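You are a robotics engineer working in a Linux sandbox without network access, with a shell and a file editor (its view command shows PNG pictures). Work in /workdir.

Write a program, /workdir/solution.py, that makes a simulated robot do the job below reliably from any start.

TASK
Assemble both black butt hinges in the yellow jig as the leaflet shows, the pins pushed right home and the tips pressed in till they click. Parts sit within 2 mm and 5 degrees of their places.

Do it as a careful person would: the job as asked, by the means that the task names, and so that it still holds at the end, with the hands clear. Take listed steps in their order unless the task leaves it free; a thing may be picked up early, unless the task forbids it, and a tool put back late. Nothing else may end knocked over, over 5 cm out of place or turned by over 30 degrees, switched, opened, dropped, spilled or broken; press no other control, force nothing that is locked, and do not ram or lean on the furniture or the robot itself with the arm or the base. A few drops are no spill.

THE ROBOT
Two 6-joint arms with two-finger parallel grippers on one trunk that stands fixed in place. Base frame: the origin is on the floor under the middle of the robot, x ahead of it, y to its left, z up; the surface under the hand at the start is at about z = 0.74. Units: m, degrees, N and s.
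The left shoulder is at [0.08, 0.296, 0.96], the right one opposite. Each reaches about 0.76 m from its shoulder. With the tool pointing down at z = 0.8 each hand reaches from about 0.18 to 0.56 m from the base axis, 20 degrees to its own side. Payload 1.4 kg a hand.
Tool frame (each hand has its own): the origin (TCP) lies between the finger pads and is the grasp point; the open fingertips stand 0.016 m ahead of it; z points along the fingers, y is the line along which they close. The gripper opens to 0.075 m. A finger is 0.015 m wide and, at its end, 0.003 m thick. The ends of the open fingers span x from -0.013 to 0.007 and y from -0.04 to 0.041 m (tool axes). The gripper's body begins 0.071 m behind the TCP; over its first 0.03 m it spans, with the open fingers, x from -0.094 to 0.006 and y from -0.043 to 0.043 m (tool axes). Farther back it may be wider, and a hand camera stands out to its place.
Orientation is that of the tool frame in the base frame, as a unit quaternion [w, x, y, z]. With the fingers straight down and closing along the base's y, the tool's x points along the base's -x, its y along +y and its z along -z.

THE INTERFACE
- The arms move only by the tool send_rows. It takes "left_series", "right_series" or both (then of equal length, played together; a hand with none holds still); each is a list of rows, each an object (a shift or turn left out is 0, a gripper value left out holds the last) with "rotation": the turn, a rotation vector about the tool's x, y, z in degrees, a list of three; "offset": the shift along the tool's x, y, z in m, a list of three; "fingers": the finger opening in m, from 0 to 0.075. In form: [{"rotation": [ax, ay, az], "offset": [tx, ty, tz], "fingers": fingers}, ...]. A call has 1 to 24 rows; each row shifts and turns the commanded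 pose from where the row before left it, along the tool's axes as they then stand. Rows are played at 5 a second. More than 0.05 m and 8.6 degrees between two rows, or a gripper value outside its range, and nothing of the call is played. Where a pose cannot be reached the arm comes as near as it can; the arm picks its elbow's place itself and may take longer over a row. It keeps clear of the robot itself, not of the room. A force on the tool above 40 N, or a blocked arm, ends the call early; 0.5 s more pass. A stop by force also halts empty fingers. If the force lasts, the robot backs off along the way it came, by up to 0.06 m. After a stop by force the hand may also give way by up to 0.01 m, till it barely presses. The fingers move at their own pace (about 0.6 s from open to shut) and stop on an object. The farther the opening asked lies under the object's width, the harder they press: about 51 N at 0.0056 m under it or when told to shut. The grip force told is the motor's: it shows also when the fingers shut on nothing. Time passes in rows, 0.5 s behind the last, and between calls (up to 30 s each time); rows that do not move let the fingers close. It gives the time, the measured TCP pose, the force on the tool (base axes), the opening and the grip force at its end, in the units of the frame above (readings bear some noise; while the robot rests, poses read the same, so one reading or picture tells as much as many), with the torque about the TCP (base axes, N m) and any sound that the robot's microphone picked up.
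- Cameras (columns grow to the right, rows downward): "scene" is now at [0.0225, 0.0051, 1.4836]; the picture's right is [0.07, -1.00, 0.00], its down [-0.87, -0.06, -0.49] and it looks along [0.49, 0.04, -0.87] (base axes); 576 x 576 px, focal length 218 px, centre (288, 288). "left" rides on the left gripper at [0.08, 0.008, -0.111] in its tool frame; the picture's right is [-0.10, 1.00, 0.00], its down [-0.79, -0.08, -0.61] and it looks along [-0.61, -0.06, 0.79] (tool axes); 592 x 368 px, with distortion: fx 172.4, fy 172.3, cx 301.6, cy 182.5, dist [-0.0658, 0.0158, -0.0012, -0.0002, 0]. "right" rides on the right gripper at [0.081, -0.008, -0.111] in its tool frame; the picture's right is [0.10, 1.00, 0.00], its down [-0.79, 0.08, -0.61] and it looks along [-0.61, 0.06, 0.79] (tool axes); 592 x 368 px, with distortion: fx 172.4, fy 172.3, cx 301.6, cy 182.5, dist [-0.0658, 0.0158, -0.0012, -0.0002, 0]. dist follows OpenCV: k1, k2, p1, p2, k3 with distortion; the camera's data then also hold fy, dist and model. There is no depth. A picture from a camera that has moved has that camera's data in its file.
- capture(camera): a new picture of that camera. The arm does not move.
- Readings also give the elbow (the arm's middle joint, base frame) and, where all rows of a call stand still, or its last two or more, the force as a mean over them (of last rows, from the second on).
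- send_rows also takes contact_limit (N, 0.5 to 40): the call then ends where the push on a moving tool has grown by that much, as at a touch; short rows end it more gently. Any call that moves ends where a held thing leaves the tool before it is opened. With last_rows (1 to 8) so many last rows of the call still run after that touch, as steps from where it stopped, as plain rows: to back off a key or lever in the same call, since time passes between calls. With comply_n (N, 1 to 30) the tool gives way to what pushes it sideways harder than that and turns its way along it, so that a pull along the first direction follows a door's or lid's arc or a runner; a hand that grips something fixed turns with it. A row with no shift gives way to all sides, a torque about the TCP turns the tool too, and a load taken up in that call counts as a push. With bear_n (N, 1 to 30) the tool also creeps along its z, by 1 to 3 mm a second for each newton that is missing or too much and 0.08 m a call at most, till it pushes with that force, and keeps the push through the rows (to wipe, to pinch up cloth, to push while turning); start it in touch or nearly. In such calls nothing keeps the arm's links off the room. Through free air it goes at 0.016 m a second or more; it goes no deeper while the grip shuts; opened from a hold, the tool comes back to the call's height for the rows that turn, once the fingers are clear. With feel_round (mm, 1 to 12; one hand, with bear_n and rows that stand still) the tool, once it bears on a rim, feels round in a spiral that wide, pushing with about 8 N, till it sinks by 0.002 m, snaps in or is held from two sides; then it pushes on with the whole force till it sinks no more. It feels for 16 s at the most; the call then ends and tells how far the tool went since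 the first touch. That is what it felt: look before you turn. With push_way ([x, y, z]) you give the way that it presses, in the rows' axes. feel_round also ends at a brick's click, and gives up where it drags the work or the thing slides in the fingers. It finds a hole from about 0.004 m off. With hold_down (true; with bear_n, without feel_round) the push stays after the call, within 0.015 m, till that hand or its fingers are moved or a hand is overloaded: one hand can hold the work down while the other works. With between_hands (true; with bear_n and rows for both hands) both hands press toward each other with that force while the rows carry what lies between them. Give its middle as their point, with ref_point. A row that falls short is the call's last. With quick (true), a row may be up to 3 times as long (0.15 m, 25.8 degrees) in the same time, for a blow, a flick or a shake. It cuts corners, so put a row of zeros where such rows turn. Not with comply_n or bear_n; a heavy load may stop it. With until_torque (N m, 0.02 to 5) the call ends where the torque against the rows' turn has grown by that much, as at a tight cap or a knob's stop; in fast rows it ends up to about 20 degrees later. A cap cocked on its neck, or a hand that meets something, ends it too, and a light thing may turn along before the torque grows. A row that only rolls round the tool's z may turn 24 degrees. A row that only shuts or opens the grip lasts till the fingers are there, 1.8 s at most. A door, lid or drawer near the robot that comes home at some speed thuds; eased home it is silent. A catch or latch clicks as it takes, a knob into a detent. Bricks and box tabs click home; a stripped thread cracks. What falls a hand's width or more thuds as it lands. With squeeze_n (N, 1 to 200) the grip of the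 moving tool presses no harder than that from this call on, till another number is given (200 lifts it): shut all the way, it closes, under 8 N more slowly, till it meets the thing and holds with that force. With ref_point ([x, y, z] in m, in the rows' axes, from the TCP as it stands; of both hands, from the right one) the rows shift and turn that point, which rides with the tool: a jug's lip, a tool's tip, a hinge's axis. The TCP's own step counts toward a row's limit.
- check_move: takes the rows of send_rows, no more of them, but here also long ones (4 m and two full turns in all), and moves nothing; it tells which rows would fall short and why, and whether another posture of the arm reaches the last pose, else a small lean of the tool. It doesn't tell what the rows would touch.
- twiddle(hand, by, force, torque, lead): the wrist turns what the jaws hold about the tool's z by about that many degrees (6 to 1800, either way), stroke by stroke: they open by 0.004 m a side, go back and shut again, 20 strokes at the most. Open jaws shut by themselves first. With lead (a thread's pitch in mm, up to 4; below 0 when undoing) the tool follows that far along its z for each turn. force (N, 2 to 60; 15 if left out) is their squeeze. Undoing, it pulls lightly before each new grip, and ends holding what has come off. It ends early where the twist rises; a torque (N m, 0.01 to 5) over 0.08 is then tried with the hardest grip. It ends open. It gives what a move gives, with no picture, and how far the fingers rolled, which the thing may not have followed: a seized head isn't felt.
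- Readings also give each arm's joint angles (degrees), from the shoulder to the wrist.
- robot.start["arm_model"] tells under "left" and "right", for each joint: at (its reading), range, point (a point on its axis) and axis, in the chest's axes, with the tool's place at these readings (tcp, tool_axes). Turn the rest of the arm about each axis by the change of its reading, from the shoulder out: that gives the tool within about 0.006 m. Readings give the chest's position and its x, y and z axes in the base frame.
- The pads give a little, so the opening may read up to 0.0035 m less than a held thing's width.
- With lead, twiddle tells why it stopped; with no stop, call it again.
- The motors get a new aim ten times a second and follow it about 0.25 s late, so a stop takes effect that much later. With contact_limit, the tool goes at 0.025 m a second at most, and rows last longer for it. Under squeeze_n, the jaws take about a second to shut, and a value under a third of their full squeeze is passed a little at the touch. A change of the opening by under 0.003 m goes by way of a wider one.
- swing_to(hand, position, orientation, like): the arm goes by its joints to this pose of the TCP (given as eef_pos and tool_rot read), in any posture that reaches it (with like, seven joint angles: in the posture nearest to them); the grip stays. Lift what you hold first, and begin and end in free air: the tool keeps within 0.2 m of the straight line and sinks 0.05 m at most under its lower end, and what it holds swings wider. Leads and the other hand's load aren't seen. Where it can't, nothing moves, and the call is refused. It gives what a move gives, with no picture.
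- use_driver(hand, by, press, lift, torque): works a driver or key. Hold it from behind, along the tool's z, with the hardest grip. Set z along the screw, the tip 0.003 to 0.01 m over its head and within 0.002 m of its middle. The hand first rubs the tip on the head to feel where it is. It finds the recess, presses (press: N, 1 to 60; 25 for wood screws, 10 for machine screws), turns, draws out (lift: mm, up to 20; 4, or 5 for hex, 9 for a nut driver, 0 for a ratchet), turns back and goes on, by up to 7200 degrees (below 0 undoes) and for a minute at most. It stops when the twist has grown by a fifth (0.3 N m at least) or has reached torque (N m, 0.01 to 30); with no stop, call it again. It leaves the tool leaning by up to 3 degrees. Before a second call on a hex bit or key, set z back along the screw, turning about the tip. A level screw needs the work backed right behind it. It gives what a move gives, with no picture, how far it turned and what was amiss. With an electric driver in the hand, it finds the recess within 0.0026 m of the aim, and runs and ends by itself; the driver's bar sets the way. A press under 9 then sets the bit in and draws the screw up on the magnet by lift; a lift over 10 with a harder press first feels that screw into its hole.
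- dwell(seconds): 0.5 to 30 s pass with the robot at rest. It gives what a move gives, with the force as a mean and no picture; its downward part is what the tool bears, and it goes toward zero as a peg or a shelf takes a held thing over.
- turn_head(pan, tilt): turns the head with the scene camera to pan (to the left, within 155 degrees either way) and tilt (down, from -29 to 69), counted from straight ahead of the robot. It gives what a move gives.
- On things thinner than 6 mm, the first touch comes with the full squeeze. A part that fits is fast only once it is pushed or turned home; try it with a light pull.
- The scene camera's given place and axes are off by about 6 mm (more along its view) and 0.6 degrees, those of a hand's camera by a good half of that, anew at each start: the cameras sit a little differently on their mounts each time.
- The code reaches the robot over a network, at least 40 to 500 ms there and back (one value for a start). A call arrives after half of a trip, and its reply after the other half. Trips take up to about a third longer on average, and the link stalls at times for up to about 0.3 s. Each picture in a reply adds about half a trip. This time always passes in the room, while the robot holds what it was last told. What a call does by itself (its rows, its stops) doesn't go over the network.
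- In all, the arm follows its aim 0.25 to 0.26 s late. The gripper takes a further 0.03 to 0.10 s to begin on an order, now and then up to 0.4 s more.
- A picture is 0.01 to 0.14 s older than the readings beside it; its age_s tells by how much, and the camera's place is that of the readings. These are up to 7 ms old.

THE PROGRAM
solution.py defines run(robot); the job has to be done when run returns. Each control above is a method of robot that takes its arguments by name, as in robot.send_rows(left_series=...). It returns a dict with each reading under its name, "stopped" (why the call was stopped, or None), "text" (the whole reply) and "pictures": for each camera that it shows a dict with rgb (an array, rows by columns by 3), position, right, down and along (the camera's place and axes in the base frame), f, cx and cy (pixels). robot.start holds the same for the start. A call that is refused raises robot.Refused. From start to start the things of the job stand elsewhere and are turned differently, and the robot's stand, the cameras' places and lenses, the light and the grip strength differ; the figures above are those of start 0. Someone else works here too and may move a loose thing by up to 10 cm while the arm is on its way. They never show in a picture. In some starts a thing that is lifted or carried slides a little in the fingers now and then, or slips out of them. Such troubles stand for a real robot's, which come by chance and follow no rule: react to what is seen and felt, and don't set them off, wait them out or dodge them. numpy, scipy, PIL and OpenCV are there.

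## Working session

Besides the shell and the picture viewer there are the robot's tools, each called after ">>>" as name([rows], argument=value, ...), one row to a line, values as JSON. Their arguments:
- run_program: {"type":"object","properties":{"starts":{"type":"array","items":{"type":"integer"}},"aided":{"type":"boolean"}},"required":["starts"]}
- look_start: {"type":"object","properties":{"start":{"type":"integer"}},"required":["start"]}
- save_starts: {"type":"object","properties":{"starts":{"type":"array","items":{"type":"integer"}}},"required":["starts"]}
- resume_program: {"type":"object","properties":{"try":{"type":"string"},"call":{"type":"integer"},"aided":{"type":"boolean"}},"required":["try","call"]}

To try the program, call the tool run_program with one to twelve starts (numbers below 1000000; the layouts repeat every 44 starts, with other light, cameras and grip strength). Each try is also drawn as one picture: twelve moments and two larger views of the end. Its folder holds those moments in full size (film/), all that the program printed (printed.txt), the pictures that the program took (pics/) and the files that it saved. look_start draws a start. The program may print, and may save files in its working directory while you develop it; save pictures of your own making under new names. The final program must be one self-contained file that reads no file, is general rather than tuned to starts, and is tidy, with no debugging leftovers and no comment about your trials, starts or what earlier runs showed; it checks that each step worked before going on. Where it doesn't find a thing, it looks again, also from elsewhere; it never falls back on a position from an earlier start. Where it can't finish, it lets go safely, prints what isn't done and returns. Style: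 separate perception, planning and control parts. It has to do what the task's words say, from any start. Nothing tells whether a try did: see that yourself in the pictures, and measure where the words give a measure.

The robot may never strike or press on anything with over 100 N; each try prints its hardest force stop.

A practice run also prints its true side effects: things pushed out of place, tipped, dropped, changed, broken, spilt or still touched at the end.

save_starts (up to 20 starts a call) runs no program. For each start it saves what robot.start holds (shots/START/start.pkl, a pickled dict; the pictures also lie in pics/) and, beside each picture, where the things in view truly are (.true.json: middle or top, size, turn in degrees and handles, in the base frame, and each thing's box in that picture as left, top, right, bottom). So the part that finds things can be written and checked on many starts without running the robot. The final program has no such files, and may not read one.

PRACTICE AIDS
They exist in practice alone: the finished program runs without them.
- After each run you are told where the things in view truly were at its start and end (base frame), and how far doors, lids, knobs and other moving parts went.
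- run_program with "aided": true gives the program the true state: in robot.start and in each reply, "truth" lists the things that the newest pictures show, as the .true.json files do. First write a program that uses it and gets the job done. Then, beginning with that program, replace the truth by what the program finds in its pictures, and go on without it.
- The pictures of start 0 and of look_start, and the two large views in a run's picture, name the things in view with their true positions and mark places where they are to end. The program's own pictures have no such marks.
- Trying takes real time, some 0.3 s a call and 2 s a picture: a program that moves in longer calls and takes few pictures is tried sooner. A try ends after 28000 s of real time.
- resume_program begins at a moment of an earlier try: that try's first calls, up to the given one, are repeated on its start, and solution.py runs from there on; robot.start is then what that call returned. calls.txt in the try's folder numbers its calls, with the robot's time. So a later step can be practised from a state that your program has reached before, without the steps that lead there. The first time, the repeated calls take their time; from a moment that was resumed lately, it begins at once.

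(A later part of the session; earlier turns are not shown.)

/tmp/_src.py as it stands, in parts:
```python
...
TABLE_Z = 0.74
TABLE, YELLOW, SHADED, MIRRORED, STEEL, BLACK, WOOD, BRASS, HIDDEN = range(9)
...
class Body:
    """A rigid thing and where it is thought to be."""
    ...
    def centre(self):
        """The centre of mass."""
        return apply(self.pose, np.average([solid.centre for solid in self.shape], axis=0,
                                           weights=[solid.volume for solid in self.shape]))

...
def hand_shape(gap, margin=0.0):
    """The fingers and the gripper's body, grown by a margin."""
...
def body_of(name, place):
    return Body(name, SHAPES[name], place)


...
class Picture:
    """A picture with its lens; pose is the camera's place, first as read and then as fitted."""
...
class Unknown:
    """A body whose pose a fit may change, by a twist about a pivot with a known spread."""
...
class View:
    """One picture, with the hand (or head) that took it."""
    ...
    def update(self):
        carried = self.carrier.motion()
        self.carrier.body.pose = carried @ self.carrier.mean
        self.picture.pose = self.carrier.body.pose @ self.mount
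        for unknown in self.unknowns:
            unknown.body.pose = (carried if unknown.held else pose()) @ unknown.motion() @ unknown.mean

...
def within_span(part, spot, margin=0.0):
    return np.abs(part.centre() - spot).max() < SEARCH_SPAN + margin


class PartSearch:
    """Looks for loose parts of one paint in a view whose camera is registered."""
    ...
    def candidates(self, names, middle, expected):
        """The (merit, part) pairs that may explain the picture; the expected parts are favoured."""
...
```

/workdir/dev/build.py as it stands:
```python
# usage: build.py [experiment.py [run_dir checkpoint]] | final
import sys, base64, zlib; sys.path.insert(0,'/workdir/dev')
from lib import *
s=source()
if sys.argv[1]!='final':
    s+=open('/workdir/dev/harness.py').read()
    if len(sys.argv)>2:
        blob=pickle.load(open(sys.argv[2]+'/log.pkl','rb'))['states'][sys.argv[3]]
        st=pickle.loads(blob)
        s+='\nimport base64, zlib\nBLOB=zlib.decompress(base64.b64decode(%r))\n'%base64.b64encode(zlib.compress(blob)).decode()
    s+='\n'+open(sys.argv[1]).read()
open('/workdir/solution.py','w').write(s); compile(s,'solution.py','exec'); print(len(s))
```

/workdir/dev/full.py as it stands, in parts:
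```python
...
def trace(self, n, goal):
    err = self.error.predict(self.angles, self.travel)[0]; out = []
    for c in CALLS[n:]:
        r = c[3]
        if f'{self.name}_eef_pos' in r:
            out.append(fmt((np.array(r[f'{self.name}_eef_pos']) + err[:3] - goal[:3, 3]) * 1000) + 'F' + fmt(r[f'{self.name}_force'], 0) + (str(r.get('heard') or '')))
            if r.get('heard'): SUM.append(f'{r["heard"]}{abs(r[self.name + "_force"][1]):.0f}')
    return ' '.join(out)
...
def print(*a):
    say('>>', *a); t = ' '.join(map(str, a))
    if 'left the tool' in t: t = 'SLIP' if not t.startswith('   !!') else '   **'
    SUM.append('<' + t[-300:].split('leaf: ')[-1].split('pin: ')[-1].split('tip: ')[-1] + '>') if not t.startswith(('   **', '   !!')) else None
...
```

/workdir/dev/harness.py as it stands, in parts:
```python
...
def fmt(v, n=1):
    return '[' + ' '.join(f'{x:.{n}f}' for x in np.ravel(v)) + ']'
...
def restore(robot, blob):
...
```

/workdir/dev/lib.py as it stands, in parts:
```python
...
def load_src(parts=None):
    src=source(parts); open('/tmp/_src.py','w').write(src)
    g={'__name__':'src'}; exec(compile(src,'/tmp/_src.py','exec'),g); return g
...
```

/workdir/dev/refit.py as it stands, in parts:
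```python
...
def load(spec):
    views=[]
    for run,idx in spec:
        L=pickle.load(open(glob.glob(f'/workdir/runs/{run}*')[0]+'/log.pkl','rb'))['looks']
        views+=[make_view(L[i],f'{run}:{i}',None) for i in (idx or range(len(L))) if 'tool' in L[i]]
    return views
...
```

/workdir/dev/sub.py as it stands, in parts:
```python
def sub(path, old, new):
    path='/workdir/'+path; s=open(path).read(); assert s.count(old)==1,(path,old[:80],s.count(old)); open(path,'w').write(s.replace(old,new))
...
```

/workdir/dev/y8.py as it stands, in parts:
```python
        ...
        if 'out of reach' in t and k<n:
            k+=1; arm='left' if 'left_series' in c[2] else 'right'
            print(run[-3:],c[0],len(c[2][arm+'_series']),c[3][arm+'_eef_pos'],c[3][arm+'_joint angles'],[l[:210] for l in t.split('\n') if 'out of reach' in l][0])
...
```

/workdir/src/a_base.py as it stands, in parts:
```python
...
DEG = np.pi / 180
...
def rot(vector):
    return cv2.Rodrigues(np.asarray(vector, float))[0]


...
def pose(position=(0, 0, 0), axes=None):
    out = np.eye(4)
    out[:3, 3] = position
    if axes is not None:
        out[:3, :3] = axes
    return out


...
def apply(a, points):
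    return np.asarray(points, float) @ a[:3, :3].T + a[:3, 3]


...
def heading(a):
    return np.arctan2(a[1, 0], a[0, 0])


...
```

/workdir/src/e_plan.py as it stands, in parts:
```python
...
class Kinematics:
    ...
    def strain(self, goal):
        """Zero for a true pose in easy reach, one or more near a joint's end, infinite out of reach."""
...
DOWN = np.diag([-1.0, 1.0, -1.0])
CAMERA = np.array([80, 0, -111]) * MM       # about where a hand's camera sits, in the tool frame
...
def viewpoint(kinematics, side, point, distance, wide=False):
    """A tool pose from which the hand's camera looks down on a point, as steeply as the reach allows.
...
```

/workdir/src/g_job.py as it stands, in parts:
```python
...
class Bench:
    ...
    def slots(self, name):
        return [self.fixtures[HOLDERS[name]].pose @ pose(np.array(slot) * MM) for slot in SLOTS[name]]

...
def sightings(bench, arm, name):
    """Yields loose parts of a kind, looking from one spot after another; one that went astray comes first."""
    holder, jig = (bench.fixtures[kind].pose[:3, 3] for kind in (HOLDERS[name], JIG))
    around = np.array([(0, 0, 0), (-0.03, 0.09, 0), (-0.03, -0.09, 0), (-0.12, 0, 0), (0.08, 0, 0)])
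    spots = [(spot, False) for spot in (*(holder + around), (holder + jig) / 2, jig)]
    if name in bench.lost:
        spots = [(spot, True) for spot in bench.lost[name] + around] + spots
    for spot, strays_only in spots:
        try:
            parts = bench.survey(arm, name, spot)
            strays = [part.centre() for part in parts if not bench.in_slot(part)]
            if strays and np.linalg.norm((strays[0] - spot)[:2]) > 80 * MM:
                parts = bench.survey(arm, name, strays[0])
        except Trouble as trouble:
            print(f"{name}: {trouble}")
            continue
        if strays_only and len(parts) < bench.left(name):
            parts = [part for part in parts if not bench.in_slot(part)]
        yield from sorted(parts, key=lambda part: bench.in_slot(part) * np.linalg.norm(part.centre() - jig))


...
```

>>> run_program(starts=[534,535,536,537,538,539,540,541,542,543,544,2093], aided=true)

```text
start 534: the program ran to its end; ended at 701 s after 467 calls; force stops 0; side effects: none; picture: runs/040_start534/film.png
truly, at the start (base frame, m): three-knuckle leaf middle [0.547, 0.397, 0.764], turned 8.0 degrees; two-knuckle leaf middle [0.465, 0.396, 0.764], turned -180.0 degrees; button-head pin middle [0.481, -0.302, 0.764], turned 10.0 degrees; three-knuckle leaf middle [0.547, 0.263, 0.764], turned 8.0 degrees; two-knuckle leaf middle [0.464, 0.263, 0.764], turned 179.0 degrees; button-head pin middle [0.529, -0.302, 0.764], turned 10.0 degrees; button tip middle [0.365, 0.296, 0.763], turned 90.0 degrees; button tip middle [0.365, 0.24, 0.763], turned 90.0 degrees
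truly, at the end (base frame, m): three-knuckle leaf middle [0.455, 0.03, 0.77], turned 7.0 degrees; two-knuckle leaf middle [0.42, 0.03, 0.77], turned -177.0 degrees; button-head pin middle [0.555, 0.017, 0.77], turned 0.0 degrees; three-knuckle leaf middle [0.574, 0.03, 0.77], turned 4.0 degrees; two-knuckle leaf middle [0.54, 0.03, 0.77], turned -178.0 degrees; button-head pin middle [0.435, 0.017, 0.77], turned 2.0 degrees; button tip middle [0.434, 0.086, 0.771], turned -6.0 degrees; button tip middle [0.554, 0.085, 0.77], turned 180.0 degrees; leaflet middle [0.724, 0.115, 0.873], turned -80.0 degrees
|3 |2 |p pt0 pt0 pt-0 90! pt0 pt0 pt-0 P g0.1 |t snap10 P g-0.9 |3 |2 |p pt1 pt-0 pt1 pt-0 P g-0.1 |t snap7 P g-0.5 |t g-1.0 |t g-0.4 |p g2.0 P g0.1 |p g0.5 <Both hinges are assembled.> calls=467 t=701.1

start 535: the program ran to its end; ended at 676 s after 470 calls; force stops 0; side effects: none; picture: runs/040_start535/film.png
truly, at the start (base frame, m): three-knuckle leaf middle [0.597, 0.397, 0.764], turned 8.0 degrees; two-knuckle leaf middle [0.514, 0.397, 0.764], turned 179.0 degrees; button-head pin middle [0.531, -0.302, 0.764], turned 10.0 degrees; three-knuckle leaf middle [0.597, 0.263, 0.764], turned 8.0 degrees; two-knuckle leaf middle [0.514, 0.263, 0.764], turned 179.0 degrees; button-head pin middle [0.579, -0.302, 0.764], turned 10.0 degrees; button tip middle [0.415, 0.296, 0.763], turned 90.0 degrees; button tip middle [0.415, 0.24, 0.763], turned 90.0 degrees
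truly, at the end (base frame, m): three-knuckle leaf middle [0.505, 0.03, 0.77], turned -16.0 degrees; two-knuckle leaf middle [0.47, 0.03, 0.77], turned -180.0 degrees; button-head pin middle [0.605, 0.017, 0.77], turned 0.0 degrees; three-knuckle leaf middle [0.625, 0.03, 0.77], turned -2.0 degrees; two-knuckle leaf middle [0.59, 0.03, 0.77], turned -180.0 degrees; button-head pin middle [0.485, 0.017, 0.77], turned 179.0 degrees; button tip middle [0.484, 0.085, 0.77], turned 1.0 degrees; button tip middle [0.604, 0.085, 0.77], turned 178.0 degrees; leaflet middle [0.772, 0.003, 0.873], turned -92.0 degrees
|3 |2 |p pt0 pt1 P g-0.3 |t snap11 P g-0.9 |3 |2 |p slid3mm0d@L67 pt1 pt0 pt-0 P g-0.5 |t snap12 P g-1.3 |t g-0.8 |t g-1.3 |p g0.8 P g0.3 |p g0.3 <Both hinges are assembled.> calls=470 t=676.4

start 536: the program ran to its end; ended at 673 s after 481 calls; force stops 0; side effects: none; picture: runs/040_start536/film.png
truly, at the start (base frame, m): three-knuckle leaf middle [0.547, 0.397, 0.764], turned 8.0 degrees; two-knuckle leaf middle [0.464, 0.397, 0.764], turned 179.0 degrees; button-head pin middle [0.481, -0.302, 0.764], turned 10.0 degrees; three-knuckle leaf middle [0.547, 0.263, 0.764], turned 8.0 degrees; two-knuckle leaf middle [0.464, 0.263, 0.764], turned 179.0 degrees; button-head pin middle [0.529, -0.302, 0.764], turned 10.0 degrees; button tip middle [0.365, 0.296, 0.763], turned 90.0 degrees; button tip middle [0.365, 0.24, 0.763], turned 90.0 degrees
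truly, at the end (base frame, m): three-knuckle leaf middle [0.454, 0.03, 0.77], turned -14.0 degrees; two-knuckle leaf middle [0.42, 0.03, 0.77], turned -180.0 degrees; button-head pin middle [0.555, 0.017, 0.77], turned 1.0 degrees; three-knuckle leaf middle [0.574, 0.03, 0.77], turned 0.0 degrees; two-knuckle leaf middle [0.54, 0.03, 0.77], turned -179.0 degrees; button-head pin middle [0.435, 0.017, 0.77], turned 175.0 degrees; button tip middle [0.434, 0.085, 0.77], turned -1.0 degrees; button tip middle [0.554, 0.085, 0.77], turned 174.0 degrees; leaflet middle [0.738, -0.023, 0.873], turned -89.0 degrees
|3 slid3mm7d@L6 slid2mm7d@L7 |2 |p pt0 P g0.2 |t snap10 P g-1.3 |3 |2 11! sway+ |p pt2 pt-0 pt1 pt-1 P g-0.3 |t snap9 P g-1.7 |t g-1.3 |t g-1.7 |p g1.2 P g0.3 |p g0.2 <Both hinges are assembled.> calls=481 t=672.8

start 537: the program ran to its end; ended at 641 s after 488 calls; force stops 0; side effects: none; picture: runs/040_start537/film.png
truly, at the start (base frame, m): three-knuckle leaf middle [0.597, 0.447, 0.764], turned 8.0 degrees; two-knuckle leaf middle [0.514, 0.447, 0.764], turned 179.0 degrees; button-head pin middle [0.531, -0.252, 0.764], turned 10.0 degrees; three-knuckle leaf middle [0.597, 0.313, 0.764], turned 8.0 degrees; two-knuckle leaf middle [0.514, 0.313, 0.764], turned 179.0 degrees; button-head pin middle [0.579, -0.252, 0.764], turned 10.0 degrees; button tip middle [0.415, 0.346, 0.763], turned 90.0 degrees; button tip middle [0.415, 0.29, 0.763], turned 90.0 degrees
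truly, at the end (base frame, m): three-knuckle leaf middle [0.505, 0.08, 0.77], turned -8.0 degrees; two-knuckle leaf middle [0.471, 0.08, 0.77], turned 180.0 degrees; button-head pin middle [0.605, 0.067, 0.77], turned 0.0 degrees; three-knuckle leaf middle [0.625, 0.08, 0.77], turned 1.0 degrees; two-knuckle leaf middle [0.59, 0.08, 0.77], turned 179.0 degrees; button-head pin middle [0.485, 0.067, 0.77], turned -180.0 degrees; button tip middle [0.485, 0.135, 0.77], turned 178.0 degrees; button tip middle [0.604, 0.135, 0.77], turned 177.0 degrees; leaflet middle [0.786, 0.153, 0.873], turned -79.0 degrees
|3 |2 6! sway+ |p slid3mm0d@L24 pt-1 pt1 P g0.1 |t snap9 P g-0.8 |3 |2 |p <SLIP> |p slid3mm0d@L71 pt3 pt1 P g-0.5 |t snap10 P g-1.0 |t g-0.8 |t g-0.9 |p g0.8 P g-0.1 |p g-0.0 <Both hinges are assembled.> calls=488 t=641.0

start 538: the program ran to its end; ended at 605 s after 471 calls; force stops 0; side effects: none; picture: runs/040_start538/film.png
truly, at the start (base frame, m): three-knuckle leaf middle [0.547, 0.297, 0.764], turned 8.0 degrees; two-knuckle leaf middle [0.464, 0.297, 0.764], turned 179.0 degrees; button-head pin middle [0.481, -0.402, 0.764], turned 10.0 degrees; three-knuckle leaf middle [0.547, 0.163, 0.764], turned 8.0 degrees; two-knuckle leaf middle [0.464, 0.163, 0.764], turned 179.0 degrees; button-head pin middle [0.529, -0.402, 0.764], turned 10.0 degrees; button tip middle [0.365, 0.196, 0.763], turned 90.0 degrees; button tip middle [0.365, 0.14, 0.763], turned 90.0 degrees; leaflet middle [0.721, -0.016, 0.873], turned -88.0 degrees
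truly, at the end (base frame, m): three-knuckle leaf middle [0.454, -0.07, 0.77], turned -15.0 degrees; two-knuckle leaf middle [0.42, -0.07, 0.77], turned -180.0 degrees; button-head pin middle [0.555, -0.083, 0.77], turned 1.0 degrees; three-knuckle leaf middle [0.574, -0.07, 0.77], turned 3.0 degrees; two-knuckle leaf middle [0.54, -0.07, 0.77], turned -180.0 degrees; button-head pin middle [0.435, -0.083, 0.77], turned 4.0 degrees; button tip middle [0.434, -0.015, 0.77], turned 169.0 degrees; button tip middle [0.554, -0.015, 0.77], turned 179.0 degrees; leaflet middle [0.721, -0.016, 0.873], turned -88.0 degrees
|3 |2 |p P g-0.2 |t snap9 P g-0.8 |3 |2 12! sway+ |p pt-1 pt0 P g-0.2 |t snap11 P g-1.0 |t g-0.7 |t g-1.0 |p g0.7 |p g0.5 <Both hinges are assembled.> calls=471 t=604.7

start 539: the program ran to its end; ended at 740 s after 476 calls; force stops 0; side effects: none; picture: runs/040_start539/film.png
truly, at the start (base frame, m): three-knuckle leaf middle [0.497, 0.347, 0.764], turned 8.0 degrees; two-knuckle leaf middle [0.428, 0.348, 0.764], turned -180.0 degrees; button-head pin middle [0.431, -0.352, 0.764], turned 10.0 degrees; three-knuckle leaf middle [0.497, 0.213, 0.764], turned 8.0 degrees; two-knuckle leaf middle [0.414, 0.213, 0.764], turned 179.0 degrees; button-head pin middle [0.479, -0.352, 0.764], turned 10.0 degrees; button tip middle [0.315, 0.246, 0.763], turned 90.0 degrees; button tip middle [0.315, 0.19, 0.763], turned 90.0 degrees; leaflet middle [0.689, -0.118, 0.873], turned -86.0 degrees
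truly, at the end (base frame, m): three-knuckle leaf middle [0.404, -0.02, 0.77], turned 1.0 degrees; two-knuckle leaf middle [0.49, -0.02, 0.77], turned -179.0 degrees; button-head pin middle [0.505, -0.033, 0.77], turned 1.0 degrees; three-knuckle leaf middle [0.524, -0.02, 0.77], turned 2.0 degrees; two-knuckle leaf middle [0.37, -0.02, 0.77], turned 180.0 degrees; button-head pin middle [0.385, -0.033, 0.77], turned 179.0 degrees; button tip middle [0.384, 0.035, 0.77], turned 3.0 degrees; button tip middle [0.504, 0.035, 0.77], turned 2.0 degrees; leaflet middle [0.689, -0.118, 0.873], turned -86.0 degrees
|3 |2 stray 11! sway+ |p pt-0 P g-0.1 |t snap9 P g-1.0 |3 |2 13! sway+ |p pt-0 P g-0.2 |t snap11 P g-0.9 |t g-0.9 |t g-0.9 |p g1.0 P g0.2 |p g0.8 -0! P g0.0 <Both hinges are assembled.> calls=476 t=739.4

start 540: the program ran to its end; ended at 830 s after 476 calls; force stops 0; side effects: none; picture: runs/040_start540/film.png
truly, at the start (base frame, m): three-knuckle leaf middle [0.447, 0.297, 0.764], turned 8.0 degrees; two-knuckle leaf middle [0.364, 0.297, 0.764], turned 179.0 degrees; button-head pin middle [0.381, -0.402, 0.764], turned 10.0 degrees; three-knuckle leaf middle [0.435, 0.163, 0.764], turned 8.0 degrees; two-knuckle leaf middle [0.364, 0.163, 0.764], turned 179.0 degrees; button-head pin middle [0.429, -0.402, 0.764], turned 10.0 degrees; button tip middle [0.265, 0.196, 0.763], turned 90.0 degrees; button tip middle [0.265, 0.14, 0.763], turned 90.0 degrees; leaflet middle [0.66, -0.096, 0.873], turned -86.0 degrees
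truly, at the end (base frame, m): three-knuckle leaf middle [0.355, -0.07, 0.77], turned -5.0 degrees; two-knuckle leaf middle [0.32, -0.07, 0.77], turned -178.0 degrees; button-head pin middle [0.455, -0.083, 0.77], turned 0.0 degrees; three-knuckle leaf middle [0.474, -0.07, 0.77], turned -1.0 degrees; two-knuckle leaf middle [0.44, -0.07, 0.77], turned 179.0 degrees; button-head pin middle [0.335, -0.083, 0.77], turned 0.0 degrees; button tip middle [0.335, -0.014, 0.77], turned 163.0 degrees; leaflet middle [0.66, -0.096, 0.873], turned -86.0 degrees
|3 stray <SLIP> |3 none stray |2 |p pt-2 pt-0 P g0.0 |t 5! snap10 P g-0.7 |3 slid0mm5d@L52 |2 13! sway+ |p pt-2 P g-0.2 |t snap9 P g0.1 |t g-0.8 |t g0.1 |p g0.9 P g0.0 |p g0.4 <Both hinges are assembled.> calls=476 t=830.0

start 541: the program ran to its end; ended at 599 s after 418 calls; force stops 0; side effects: none; picture: runs/040_start541/film.png
truly, at the start (base frame, m): three-knuckle leaf middle [0.597, 0.347, 0.764], turned 8.0 degrees; two-knuckle leaf middle [0.514, 0.347, 0.764], turned 179.0 degrees; button-head pin middle [0.531, -0.352, 0.764], turned 10.0 degrees; three-knuckle leaf middle [0.597, 0.213, 0.764], turned 8.0 degrees; two-knuckle leaf middle [0.514, 0.213, 0.764], turned 179.0 degrees; button-head pin middle [0.579, -0.352, 0.764], turned 10.0 degrees; button tip middle [0.415, 0.246, 0.763], turned 90.0 degrees; button tip middle [0.415, 0.19, 0.763], turned 90.0 degrees
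truly, at the end (base frame, m): three-knuckle leaf middle [0.504, -0.02, 0.77], turned -3.0 degrees; two-knuckle leaf middle [0.47, -0.02, 0.77], turned -178.0 degrees; button-head pin middle [0.605, -0.033, 0.77], turned 1.0 degrees; three-knuckle leaf middle [0.624, -0.02, 0.77], turned -12.0 degrees; two-knuckle leaf middle [0.59, -0.02, 0.77], turned -178.0 degrees; button-head pin middle [0.485, -0.033, 0.77], turned 175.0 degrees; button tip middle [0.484, 0.035, 0.771], turned -67.0 degrees; button tip middle [0.604, 0.035, 0.77], turned 180.0 degrees; leaflet middle [0.774, -0.015, 0.873], turned -88.0 degrees
|3 |2 |p stray <the pin is not where it was> |p pt0 P g-0.5 |t snap10 P g-0.8 |3 |2 11! sway+ |p P g-1.4 |t snap10 P g-1.0 |t g-0.7 |t g-0.8 |p g0.6 |p g-0.2 <Both hinges are assembled.> calls=418 t=598.9

start 542: the program ran to its end; ended at 805 s after 433 calls; force stops 0; side effects: none; picture: runs/040_start542/film.png
truly, at the start (base frame, m): three-knuckle leaf middle [0.497, 0.297, 0.764], turned 8.0 degrees; two-knuckle leaf middle [0.414, 0.297, 0.764], turned 179.0 degrees; button-head pin middle [0.431, -0.402, 0.764], turned 10.0 degrees; three-knuckle leaf middle [0.497, 0.163, 0.764], turned 8.0 degrees; two-knuckle leaf middle [0.414, 0.163, 0.764], turned 179.0 degrees; button-head pin middle [0.479, -0.402, 0.764], turned 10.0 degrees; button tip middle [0.315, 0.196, 0.763], turned 90.0 degrees; button tip middle [0.315, 0.14, 0.763], turned 90.0 degrees; leaflet middle [0.691, -0.067, 0.873], turned -97.0 degrees
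truly, at the end (base frame, m): three-knuckle leaf middle [0.404, -0.07, 0.77], turned 0.0 degrees; two-knuckle leaf middle [0.37, -0.07, 0.77], turned -179.0 degrees; button-head pin middle [0.284, -0.239, 0.745], turned 78.0 degrees; three-knuckle leaf middle [0.524, -0.07, 0.771], turned -25.0 degrees; two-knuckle leaf middle [0.49, -0.07, 0.77], turned -180.0 degrees; button-head pin middle [0.505, -0.083, 0.77], turned 1.0 degrees; button tip middle [0.315, 0.196, 0.763], turned 90.0 degrees; button tip middle [0.504, -0.015, 0.77], turned 165.0 degrees; leaflet middle [0.691, -0.067, 0.873], turned -97.0 degrees
|3 <SLIP> |3 stray |2 |p <SLIP> |p none pt-0 pt0 pt-0 pt0 P g-0.2 |t 5! snap11 P g-0.9 |3 |2 |p none none none none none none none <no pin can be taken> |p none none none none none none none <no pin can be taken> |p none none none none none none none <no pin can be taken> |p none none none none none none none <no pin can be taken> |p ABORT calls=433 t=804.5

start 543: the program ran to its end; ended at 559 s after 407 calls; force stops 0; side effects: none; picture: runs/040_start543/film.png
truly, at the start (base frame, m): three-knuckle leaf middle [0.497, 0.347, 0.764], turned 8.0 degrees; two-knuckle leaf middle [0.414, 0.347, 0.764], turned 179.0 degrees; button-head pin middle [0.431, -0.352, 0.764], turned 10.0 degrees; three-knuckle leaf middle [0.494, 0.213, 0.764], turned 9.0 degrees; two-knuckle leaf middle [0.414, 0.213, 0.764], turned 179.0 degrees; button-head pin middle [0.479, -0.352, 0.764], turned 10.0 degrees; button tip middle [0.315, 0.246, 0.763], turned 90.0 degrees; button tip middle [0.315, 0.19, 0.763], turned 90.0 degrees
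truly, at the end (base frame, m): three-knuckle leaf middle [0.404, -0.02, 0.77], turned 4.0 degrees; two-knuckle leaf middle [0.37, -0.02, 0.77], turned 180.0 degrees; button-head pin middle [0.505, -0.033, 0.77], turned 1.0 degrees; three-knuckle leaf middle [0.524, -0.02, 0.77], turned -12.0 degrees; two-knuckle leaf middle [0.49, -0.02, 0.77], turned 180.0 degrees; button-head pin middle [0.385, -0.033, 0.77], turned 7.0 degrees; button tip middle [0.384, 0.035, 0.771], turned -7.0 degrees; button tip middle [0.504, 0.035, 0.77], turned 178.0 degrees; leaflet middle [0.721, -0.036, 0.873], turned -89.0 degrees
|3 |2 |p pt1 P g-0.2 |t snap12 P g-0.8 |3 |2 |p pt0 pt-0 P g-0.3 |t snap10 P g-0.9 |t g-0.8 |t g-0.9 |p g0.3 |p g0.6 <Both hinges are assembled.> calls=407 t=559.2

start 544: the program ran to its end; ended at 582 s after 431 calls; force stops 0; side effects: none; picture: runs/040_start544/film.png
truly, at the start (base frame, m): three-knuckle leaf middle [0.547, 0.347, 0.764], turned 8.0 degrees; two-knuckle leaf middle [0.467, 0.348, 0.764], turned 176.0 degrees; button-head pin middle [0.481, -0.352, 0.764], turned 10.0 degrees; three-knuckle leaf middle [0.547, 0.213, 0.764], turned 8.0 degrees; two-knuckle leaf middle [0.464, 0.213, 0.764], turned 179.0 degrees; button-head pin middle [0.529, -0.352, 0.764], turned 10.0 degrees; button tip middle [0.365, 0.246, 0.763], turned 90.0 degrees; button tip middle [0.365, 0.19, 0.763], turned 90.0 degrees
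truly, at the end (base frame, m): three-knuckle leaf middle [0.454, -0.02, 0.77], turned -18.0 degrees; two-knuckle leaf middle [0.42, -0.02, 0.77], turned -180.0 degrees; button-head pin middle [0.555, -0.033, 0.77], turned 1.0 degrees; three-knuckle leaf middle [0.574, -0.02, 0.77], turned -17.0 degrees; two-knuckle leaf middle [0.54, -0.02, 0.77], turned -179.0 degrees; button-head pin middle [0.435, -0.033, 0.77], turned 4.0 degrees; button tip middle [0.434, 0.035, 0.77], turned 18.0 degrees; button tip middle [0.554, 0.035, 0.77], turned 172.0 degrees; leaflet middle [0.765, 0.071, 0.873], turned -93.0 degrees
|3 |2 |p pt0 pt0 P g-0.3 |t 5! snap11 P g-1.0 |3 |2 12! sway+ |p pt0 pt-0 P g-0.5 |t snap10 P g-1.2 |t g-1.0 |t g-1.2 |p g0.4 |p g0.3 <Both hinges are assembled.> calls=431 t=582.0

start 2093: the program ran to its end; ended at 639 s after 475 calls; force stops 0; side effects: none; picture: runs/040_start2093/film.png
truly, at the start (base frame, m): three-knuckle leaf middle [0.597, 0.297, 0.764], turned 8.0 degrees; two-knuckle leaf middle [0.514, 0.297, 0.764], turned 179.0 degrees; button-head pin middle [0.531, -0.402, 0.764], turned 10.0 degrees; three-knuckle leaf middle [0.597, 0.163, 0.764], turned 8.0 degrees; two-knuckle leaf middle [0.514, 0.163, 0.764], turned 179.0 degrees; button-head pin middle [0.579, -0.402, 0.764], turned 10.0 degrees; button tip middle [0.415, 0.196, 0.763], turned 90.0 degrees; button tip middle [0.415, 0.14, 0.763], turned 90.0 degrees
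truly, at the end (base frame, m): three-knuckle leaf middle [0.504, -0.07, 0.77], turned -13.0 degrees; two-knuckle leaf middle [0.47, -0.07, 0.77], turned -179.0 degrees; button-head pin middle [0.605, -0.083, 0.77], turned 0.0 degrees; three-knuckle leaf middle [0.625, -0.07, 0.77], turned -10.0 degrees; two-knuckle leaf middle [0.59, -0.07, 0.77], turned 179.0 degrees; button-head pin middle [0.485, -0.083, 0.77], turned 180.0 degrees; button tip middle [0.484, -0.015, 0.77], turned 171.0 degrees; button tip middle [0.605, -0.015, 0.77], turned 178.0 degrees; leaflet middle [0.819, -0.137, 0.873], turned -89.0 degrees
|3 |2 |p slid7mm1d@L22 pt-8 pt-1 pt1 pt-0 P g0.4 |t snap11 P g-0.3 |3 |2 8! sway+ |p pt-0 P g0.3 |t snap12 P g-1.2 |t g-0.5 |t g-1.4 |p g0.7 |p g1.1 P g0.5 <Both hinges are assembled.> calls=475 t=639.0
```

```bash
cd /workdir && cat dev/show.py | head -40; grep -n "SLIP\|left the tool\|^L.*survey\|see \|===" runs/040_start542/notes.txt | sed -n 14,50p | cut -c1-170; echo; grep -n -B3 -A6 "see pin.*False" runs/040_start541/notes.txt | cut -c1-220
```

```text
# usage: show.py run_dir scale looks... [-c x0,y0,x1,y1] [-n]: overlays of fitted looks
import sys; sys.path.insert(0,'/workdir/dev')
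from lib import *
globals().update({k:v for k,v in load_src(PARTS[:4]).items() if k[:2]!='__'})
a=sys.argv[1:]; crop=None; bare='-n' in a
if bare: a.remove('-n')
if '-c' in a: i=a.index('-c'); crop=tuple(map(int,a[i+1].split(','))); a=a[:i]+a[i+2:]
d=glob.glob(f'/workdir/runs/{a[0]}*')[0]
L=pickle.load(open(d+'/log.pkl','rb'))['looks']; ims=[]
for i in map(int,a[2:]):
    r=L[i]; p=Picture(r['shot']); tool=r.get('tool',r['tool0']); p.pose=tool@r['mount']
    scene=[body_of(*b) for b in r.get('scene',r['scene0'])]+[Body('hand',hand_shape(r['gap'],1.),tool)]
    outs=[Outline(p,body_of(*b),scene) for b in r.get('fitted',r['scene0'])]
    for o in outs: o.match(p,2)
    ims.append(label(overlay(p,[] if bare else outs,float(a[1]),crop or ((0,0,592,250) if bare else None)),f"L{i} {r['where']}"))
tile(ims)
31:   see two-knuckle leaf [421.9 164.6 761.1] yaw -0.3 tilt 0.0 True  TRUE[-36 233 24] err[1.3 1.4 0.5] tilt90 z[0.758, 0.771] 9.2s
32:   see two-knuckle leaf [422.8 298.6 761.1] yaw -0.3 tilt 0.0 True  TRUE[-36 367 24] err[1.8 1.4 0.5] tilt90 z[0.758, 0.771] 9.2s
45:=== pin c129 t=214.2
46:L25 c132 survey r surprise[3.6 -6.5 0.6 -0.6 -1.2 -1.2] sup 0.90/139 0.4s
47:   see pin [435.0 -424.1 764.3] yaw -0.3 tilt 0.0 True  TRUE[-19 -332 24] err[0.0 -4.9 0.3] tilt90 z[0.758, 0.771] 3.7s
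48:   see pin [483.2 -424.5 764.3] yaw -0.3 tilt 0.0 True  TRUE[29 -332 24] err[0.2 -5.2 0.3] tilt90 z[0.758, 0.771] 3.7s
53:>>    !! call 146 stopped: stopped in row 6 (right hand): the held thing left the tool; the commanded pose is now the measured one
54:>> far hinge, pin: the right arm stopped in row 6 (right hand): the held thing left the tool; the commanded pose is now the measured one
55:=== pin c148 t=252.0
56:L29 c150 survey r surprise[-1.5 0.3 0.2 -0.2 0.2 -0.2] sup 0.89/123 0.2s
57:   see pin [483.2 -424.0 764.3] yaw -0.3 tilt 0.0 True  TRUE[29 -332 24] err[0.2 -4.6 0.3] tilt90 z[0.758, 0.771] 2.8s
58:L30 c152 survey r surprise[-0.3 -1.5 0.9 -0.0 -0.5 0.1] sup 0.92/105 0.1s
59:   see pin [483.4 -423.9 764.3] yaw -0.5 tilt 0.0 True  TRUE[29 -332 24] err[0.5 -4.5 0.3] tilt90 z[0.758, 0.771] 4.7s
60:L31 c154 survey r surprise[0.5 1.6 0.3 0.1 -0.5 0.3] sup 0.84/137 0.1s
61:   see pin [483.8 -424.1 764.3] yaw -0.3 tilt 0.0 True  TRUE[29 -332 24] err[0.9 -4.8 0.3] tilt90 z[0.758, 0.771] 2.8s
62:L32 c156 survey r surprise[-1.6 -0.6 -0.7 0.2 -0.2 -0.4] sup 0.95/66 0.1s
63:L33 c158 survey r surprise[-0.7 -1.5 -0.1 0.4 0.1 -0.3] sup 0.91/105 0.1s
64:   see pin [482.8 -424.6 764.3] yaw -0.7 tilt 0.0 True  TRUE[29 -332 24] err[-0.0 -5.2 0.3] tilt90 z[0.758, 0.771] 2.8s
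65:L34 c160 survey r surprise[-0.1 -0.8 -0.7 0.0 0.0 -0.0] sup 0.88/137 0.1s
66:   see pin [483.1 -424.4 764.3] yaw -0.4 tilt 0.0 True  TRUE[29 -332 24] err[0.2 -5.1 0.3] tilt90 z[0.758, 0.771] 3.2s
89:=== tip c238 t=397.6
90:L47 c241 survey l surprise[0.6 -1.0 0.9 0.1 -0.1 -0.1] sup 0.98/98 0.2s
91:   see tip [321.6 200.2 763.3] yaw -0.3 tilt 0.0 True  TRUE[-135 266 23] err[0.7 1.3 0.3] tilt90 z[0.757, 0.77] 5.5s
92:   see tip [321.3 144.0 763.3] yaw 0.9 tilt 0.0 True  TRUE[-135 210 23] err[0.6 1.0 0.3] tilt90 z[0.757, 0.77] 5.5s
107:=== three-knuckle leaf c285 t=474.1
108:L57 c287 survey l surprise[0.1 -1.2 -0.2 0.1 -0.0 -0.2] sup 0.98/204 0.2s
109:   see three-knuckle leaf [500.8 297.8 761.2] yaw -0.5 tilt 0.0 True  TRUE[47 367 24] err[0.7 0.9 0.5] tilt90 z[0.758, 0.771] 8.8s
121:=== two-knuckle leaf c322 t=538.4
122:L66 c325 survey l surprise[0.1 -0.1 -0.3 0.0 0.0 0.0] sup 0.98/205 0.2s
123:   see two-knuckle leaf [422.9 298.4 761.1] yaw -0.3 tilt 0.0 True  TRUE[-36 367 24] err[1.8 1.2 0.5] tilt90 z[0.758, 0.771] 9.6s
136:=== pin c364 t=609.6
137:L75 c367 survey r surprise[1.9 1.1 0.7 0.2 -0.4 0.1] sup 0.97/135 0.2s
138:L76 c369 survey r surprise[-0.1 -0.5 -0.0 -0.1 0.1 -0.1] sup 0.97/124 0.2s
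139:L77 c371 survey r surprise[-0.4 0.6 -0.9 -0.1 0.0 0.2] sup 0.97/142 0.1s
140:L78 c373 survey r surprise[0.6 0.6 -0.3 0.1 -0.1 0.2] sup 0.93/83 0.2s
141:L79 c375 survey r surprise[-0.2 -1.0 -0.1 0.1 0.1 -0.1] sup 0.98/105 0.1s
142:L80 c377 survey r surprise[0.4 3.3 -0.5 -0.3 0.3 0.2] sup 0.71/496 0.5s

33-L18 c83 survey r surprise[-22.5 -0.7 -0.1 -1.2 -0.1 -2.2] sup 0.80/123 0.4s
34-L19 c85 survey r surprise[0.9 1.4 -1.4 -0.1 0.6 -0.2] sup 0.81/99 0.1s
35-   see pin [512.7 -371.7 764.3] yaw -1.3 tilt 0.0 True  TRUE[-19 -332 24] err[-3.9 2.4 0.3] tilt90 z[0.758, 0.771] 4.8s
36:   see pin [571.6 -377.4 752.9] yaw -4.4 tilt 2.0 False  TRUE[29 -332 24] err[8.1 -2.0 -11.7] tilt90 z[0.758, 0.771] 4.8s
37-   plan (s10 l4>28) -1 grip [-0.9 -10.0 12.3] strain 2.8 0.0 4.5s
38-L20 c87 take r surprise[-0.8 1.5 -1.4 0.4 0.0 -0.2] sup 0.85/98 0.17/29 moved[-9.9 1.3 -0.1 0.1 0.1 3.8] TRUE[29 -332 24] err[-4.4 -0.9 -11.7] tilt90 z[0.758, 0.771] 0.2s
39->> far hinge, pin: the pin is not where it was
40-=== pin c90 t=147.9
41-L21 c92 survey r surprise[-1.1 0.9 -0.7 -0.5 -0.2 -0.3] sup 0.77/169 0.1s
42-   see pin [512.8 -371.6 764.3] yaw -1.1 tilt 0.0 True  TRUE[-19 -332 24] err[-3.8 2.6 0.3] tilt90 z[0.758, 0.771] 3.8s
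```

```bash
cd /workdir && tail -5 dev/lib.py | head -20; python3 dev/show.py 040_start542 1 29 30 77 80 -n; ls -t pics | head -3; grep -n "def tile" -A12 dev/lib.py
```

```text
    cv2.imwrite(out,np.vstack(R))
def label(im,t):
    cv2.putText(im,str(t),(3,14),0,0.45,(0,0,0),3); cv2.putText(im,str(t),(3,14),0,0.45,(0,255,255),1); return im
U=np.array([1000]*3+[180/np.pi]*3)
np.set_printoptions(suppress=True,linewidth=200)
28:def tile(ims,W=1500,out='/tmp/a.png'):
29-    rows=[];cur=[]
30-    for im in ims:
31-        if cur and sum(i.shape[1] for i in cur)+im.shape[1]>W: rows.append(cur);cur=[]
32-        cur.append(im[:,:W])
33-    rows.append(cur); R=[]
34-    for r in rows:
35-        h=max(i.shape[0] for i in r); c=np.zeros((h,W,3),np.uint8); x=0
36-        for i in r: c[:i.shape[0],x:x+i.shape[1]]=i; x+=i.shape[1]
37-        R.append(c)
38-    cv2.imwrite(out,np.vstack(R))
39-def label(im,t):
40-    cv2.putText(im,str(t),(3,14),0,0.45,(0,0,0),3); cv2.putText(im,str(t),(3,14),0,0.45,(0,255,255),1); return im
```

View /tmp/a.png

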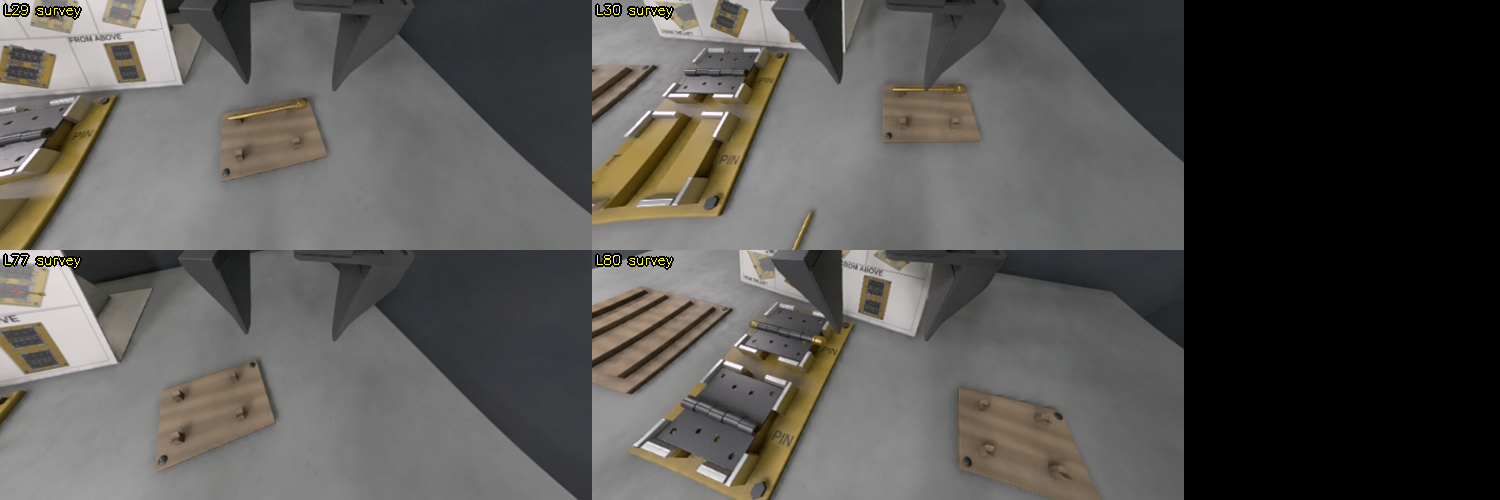

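```bash
cd /workdir && python3 dev/show.py 040_start542 0.8 30 32 76 78 80 -n -c 0,0,592,368; cat > dev/z2.py <<'E'
import sys; sys.path.insert(0,'/workdir/dev')
from lib import *
g=load_src(); exec(open('/workdir/dev/harness.py').read(),g); globals().update(g)
log=pickle.load(open(f'/workdir/runs/{sys.argv[1]}/log.pkl','rb')); name=sys.argv[2]
bench,hands=restore(None,list(log['states'].values())[-1])
for i in map(int,sys.argv[3:]):
    r=log['looks'][i]; p=Picture(r['shot']); scene=[body_of(*b) for b in r['scene']]
    view=View(p,Unknown(Body('hand',hand_shape(r['gap'],1.),r['tool']),np.zeros((6,6))),r['mount'],scene,[])
    s=PartSearch(view,BRASS,bench.leaflet); spot=r['spot']
    expected=[body_of(name,pl) for pl in bench.slots(name)]
    c=s.candidates((name,),spot,[b for b in expected if within_span(b,spot,0.08)])
    print(i,'spot',fmt(spot*1000,0),'cam',fmt(p.pose[:3,3]*1000,0),[(round(m,1),fmt(b.centre()*1000,0),round(heading(b.pose)/DEG)) for m,b in sorted(c,key=lambda x:-x[0])[:5]])
E
python3 dev/z2.py 040_start542 pin 29 30 31 32 33 76 78 80 81
```

```text
29 spot [433 -423 762] cam [366 -411 979] [(np.float64(46.2), '[483 -424 764]', 0), (np.float64(46.0), '[483 -425 764]', 0), (np.float64(32.1), '[483 -425 764]', 0), (np.float64(29.8), '[483 -425 764]', 0), (np.float64(27.0), '[489 -427 753]', -1)]
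30 spot [403 -333 762] cam [355 -338 983] [(np.float64(40.1), '[483 -424 764]', 0), (np.float64(38.8), '[484 -424 764]', 0), (np.float64(25.7), '[484 -424 764]', 0), (np.float64(25.7), '[484 -424 764]', 0), (np.float64(19.6), '[490 -429 753]', -2)]
31 spot [403 -513 762] cam [341 -483 979] [(np.float64(58.3), '[484 -424 764]', 0), (np.float64(52.8), '[484 -424 764]', 0), (np.float64(39.3), '[484 -424 764]', 0), (np.float64(38.5), '[484 -424 764]', 0), (np.float64(29.5), '[491 -423 753]', -1)]
32 spot [313 -423 762] cam [265 -411 980] []
33 spot [513 -423 762] cam [411 -407 965] [(np.float64(77.4), '[483 -425 764]', -1), (np.float64(71.4), '[483 -424 764]', -1), (np.float64(50.8), '[483 -425 764]', -1), (np.float64(50.6), '[483 -425 764]', -1), (np.float64(48.9), '[483 -425 764]', -1)]
76 spot [429 -314 762] cam [384 -324 982] []
78 spot [339 -404 762] cam [292 -398 980] []
80 spot [457 -237 762] cam [395 -253 980] []
81 spot [455 -70 762] cam [367 -130 964] []
```

View /tmp/a.png

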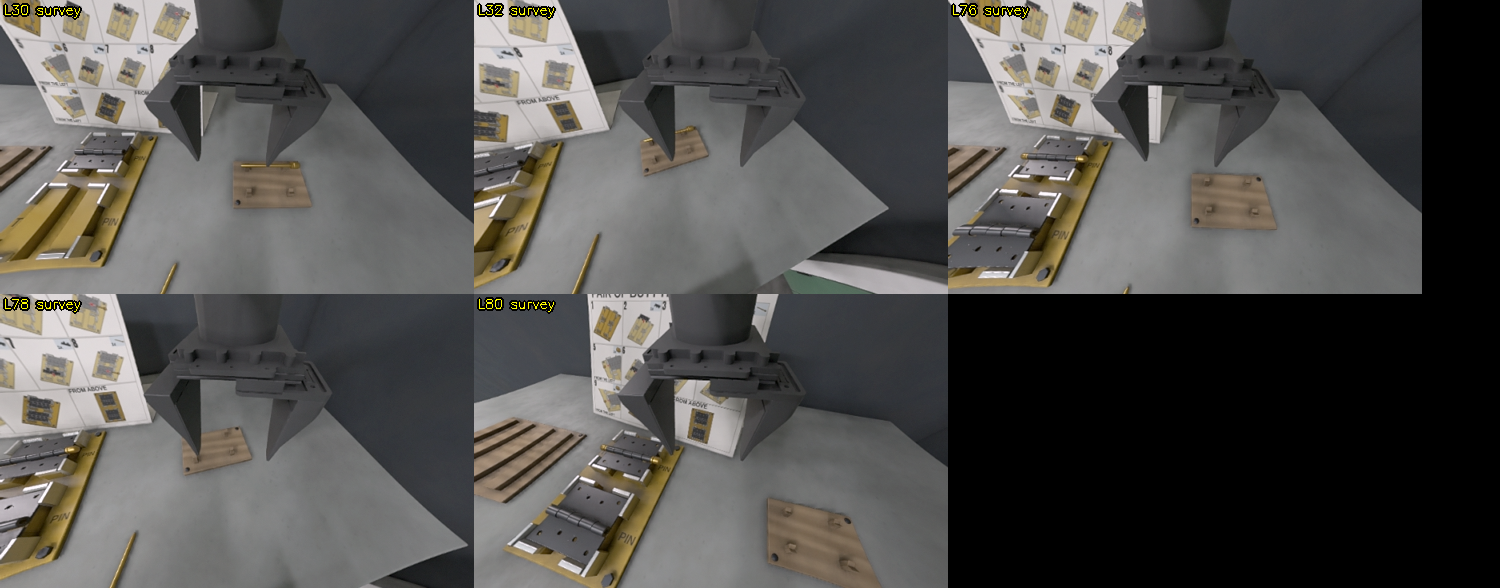

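```bash
cd /workdir && cat > dev/z3.py <<'E'
import sys; sys.path.insert(0,'/workdir/dev')
from lib import *
g=load_src(); exec(open('/workdir/dev/harness.py').read(),g); globals().update(g)
log=pickle.load(open('/workdir/runs/040_start542/log.pkl','rb'))
bench,hands=restore(None,list(log['states'].values())[-1]); arm=hands.right; k=arm.kinematics
xs=(0.15,0.18,0.21,0.24,0.27,0.3,0.4,0.5,0.6)
print('      ',xs)
for y in (0.1,0,-0.1,-0.2,-0.3,-0.4,-0.5,-0.6):
    row=[]
    for x in xs:
        s=min(k.strain(pose((x,y,0.758),rot(-l*DEG*Y)@rot(t*DEG*X)@DOWN)) for l in (-16,0,16) for t in (-15,0,15))
        try: v=viewpoint(k,-1,np.array([x,y,0.762]),0.22,wide=True); c=apply(v,CAMERA); vs=f'{c[0]*1000:.0f}'
        except Trouble: vs='-'
        row.append(f'{min(s,99):3.0f}/{vs:3}')
    print(f'{y:5.1f}',*row)
E
python3 dev/z3.py
```

```text
       (0.15, 0.18, 0.21, 0.24, 0.27, 0.3, 0.4, 0.5, 0.6)
  0.1   0/136   0/162   0/182   0/207   0/225   0/250   0/316  99/382  99/549
  0.0   0/138   0/164   0/191   0/218   0/245   0/273   0/327   0/392  99/569
 -0.1   0/132   0/158   0/184   0/211   0/239   0/267   0/347   0/396  99/464
 -0.2   0/121   0/147   0/174   0/202   0/231   0/260   0/359   0/405   3/457
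 -0.3   2/107   0/137   0/167   0/197   0/227   0/257   0/357   0/420   3/470
 -0.4   0/121   0/147   0/174   0/202   0/231   0/260   0/359   0/405   4/457
 -0.5   0/132   0/158   0/184   0/211   0/239   0/267   0/347   0/396  99/533
 -0.6   0/138   0/164   0/191   0/218   0/245   0/273   0/327   0/392  99/533
```

View /workdir/start0/pics/000_scene.png

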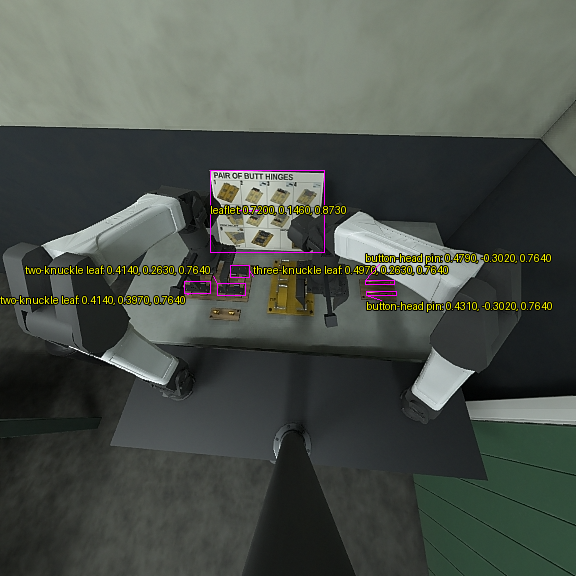

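```bash
cd /workdir && cat > /tmp/e3.py <<'E'
import sys; sys.path.insert(0,'/workdir/dev')
from sub import *
sub('src/g_job.py','''    """Yields loose parts of a kind, looking from one spot after another; one that went astray comes first."""
''','''    """Yields loose parts of a kind, looking from one spot after another.

    One that went astray comes first; after the holder and the jig, the arm's whole side of the table is searched.
    """
''')
sub('src/g_job.py','''    spots = [(spot, False) for spot in (*(holder + around), (holder + jig) / 2, jig)]
''','''    sweep = [np.array([x, arm.side * y, TABLE_Z]) for x in (0.25, 0.37, 0.5) for y in (0.26, 0.08, 0.44)]
    spots = [(spot, False) for spot in (*(holder + around), (holder + jig) / 2, jig, *sweep)]
''')
E
python3 /tmp/e3.py && python3 dev/build.py dev/full.py runs/040_start542 364 && sed -n 362,367p runs/040_start542/calls.txt | cut -c1-150
```

```text
1362217
362 606.9 s send_rows
363 609.6 s send_rows
364 610.1 s capture
365 615.6 s send_rows
366 616.8 s send_rows
367 617.1 s capture
```

>>> resume_program(try="040_start542", call=364, aided=true)

```text
start 542: the program ran to its end; ended at 868 s after 142 calls; force stops 0; side effects: none; picture: runs/041_start542/film.png
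truly, at the start (base frame, m): three-knuckle leaf middle [0.497, 0.297, 0.764], turned 8.0 degrees; two-knuckle leaf middle [0.414, 0.297, 0.764], turned 179.0 degrees; button-head pin middle [0.431, -0.402, 0.764], turned 10.0 degrees; three-knuckle leaf middle [0.497, 0.163, 0.764], turned 8.0 degrees; two-knuckle leaf middle [0.414, 0.163, 0.764], turned 179.0 degrees; button-head pin middle [0.479, -0.402, 0.764], turned 10.0 degrees; button tip middle [0.315, 0.196, 0.763], turned 90.0 degrees; button tip middle [0.315, 0.14, 0.763], turned 90.0 degrees; leaflet middle [0.691, -0.067, 0.873], turned -97.0 degrees
truly, at the end (base frame, m): three-knuckle leaf middle [0.404, -0.07, 0.77], turned -8.0 degrees; two-knuckle leaf middle [0.37, -0.07, 0.77], turned -178.0 degrees; button-head pin middle [0.385, -0.083, 0.77], turned -180.0 degrees; three-knuckle leaf middle [0.524, -0.07, 0.771], turned -25.0 degrees; two-knuckle leaf middle [0.49, -0.07, 0.77], turned -180.0 degrees; button-head pin middle [0.505, -0.083, 0.77], turned 1.0 degrees; button tip middle [0.384, -0.015, 0.77], turned 83.0 degrees; leaflet middle [0.691, -0.067, 0.873], turned -97.0 degrees
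|p none none none none none none none stray P g-0.1 |t snap8 P g-0.8 |t g-1.1 |t g-0.9 |p g0.5 |p g0.9 -0! P g0.1 <Both hinges are assembled.> calls=142 t=867.4
```

```bash
cd /workdir && python3 - <<'E'
import sys; sys.path.insert(0,'/workdir/dev')
from lib import *
for p in sorted(glob.glob('/workdir/runs/0[234]*/log.pkl')):
    if p.split('/')[-2][:3] in ('037','038','039','041'): continue
    t=open(p.replace('log.pkl','printed.txt')).read()
    if 'SLIP' not in t: continue
    log=pickle.load(open(p,'rb')); C=log['calls']
    for i,c in enumerate(C):
        if c[3].get('stopped') and 'left the tool' in c[3]['stopped']:
            side='left' if 'left_series' in c[2] else 'right'; L=[r for r in log['looks'] if r['call']<=c[0]][-1]
            take=[r for r in log['looks'] if r['call']<=c[0] and r['where']=='take' and not r['held']]
            if not take: continue
            d=(np.array(c[3][side+'_eef_pos'])-take[-1]['reading'][:3,3])*1000
            print(p.split('/')[-2],L['held'] and L['held'][0][:3],L['where'],c[3]['stopped'][11:17],'of',len(c[2][side+'_series']),d.round())
E
```

```text
036_start2093 pin take row 10 of 13 [ 54. 181.  38.]
036_start502 None take row 1  of 2 [-4.  2. 22.]
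040_start537 None take row 1  of 2 [ 1.  3. 28.]
040_start540 thr take row 11 of 12 [  36. -207.   33.]
040_start542 thr take row 2  of 12 [ 7. -9. 39.]
040_start542 None take row 6  of 6 [-3.  2. 28.]
```

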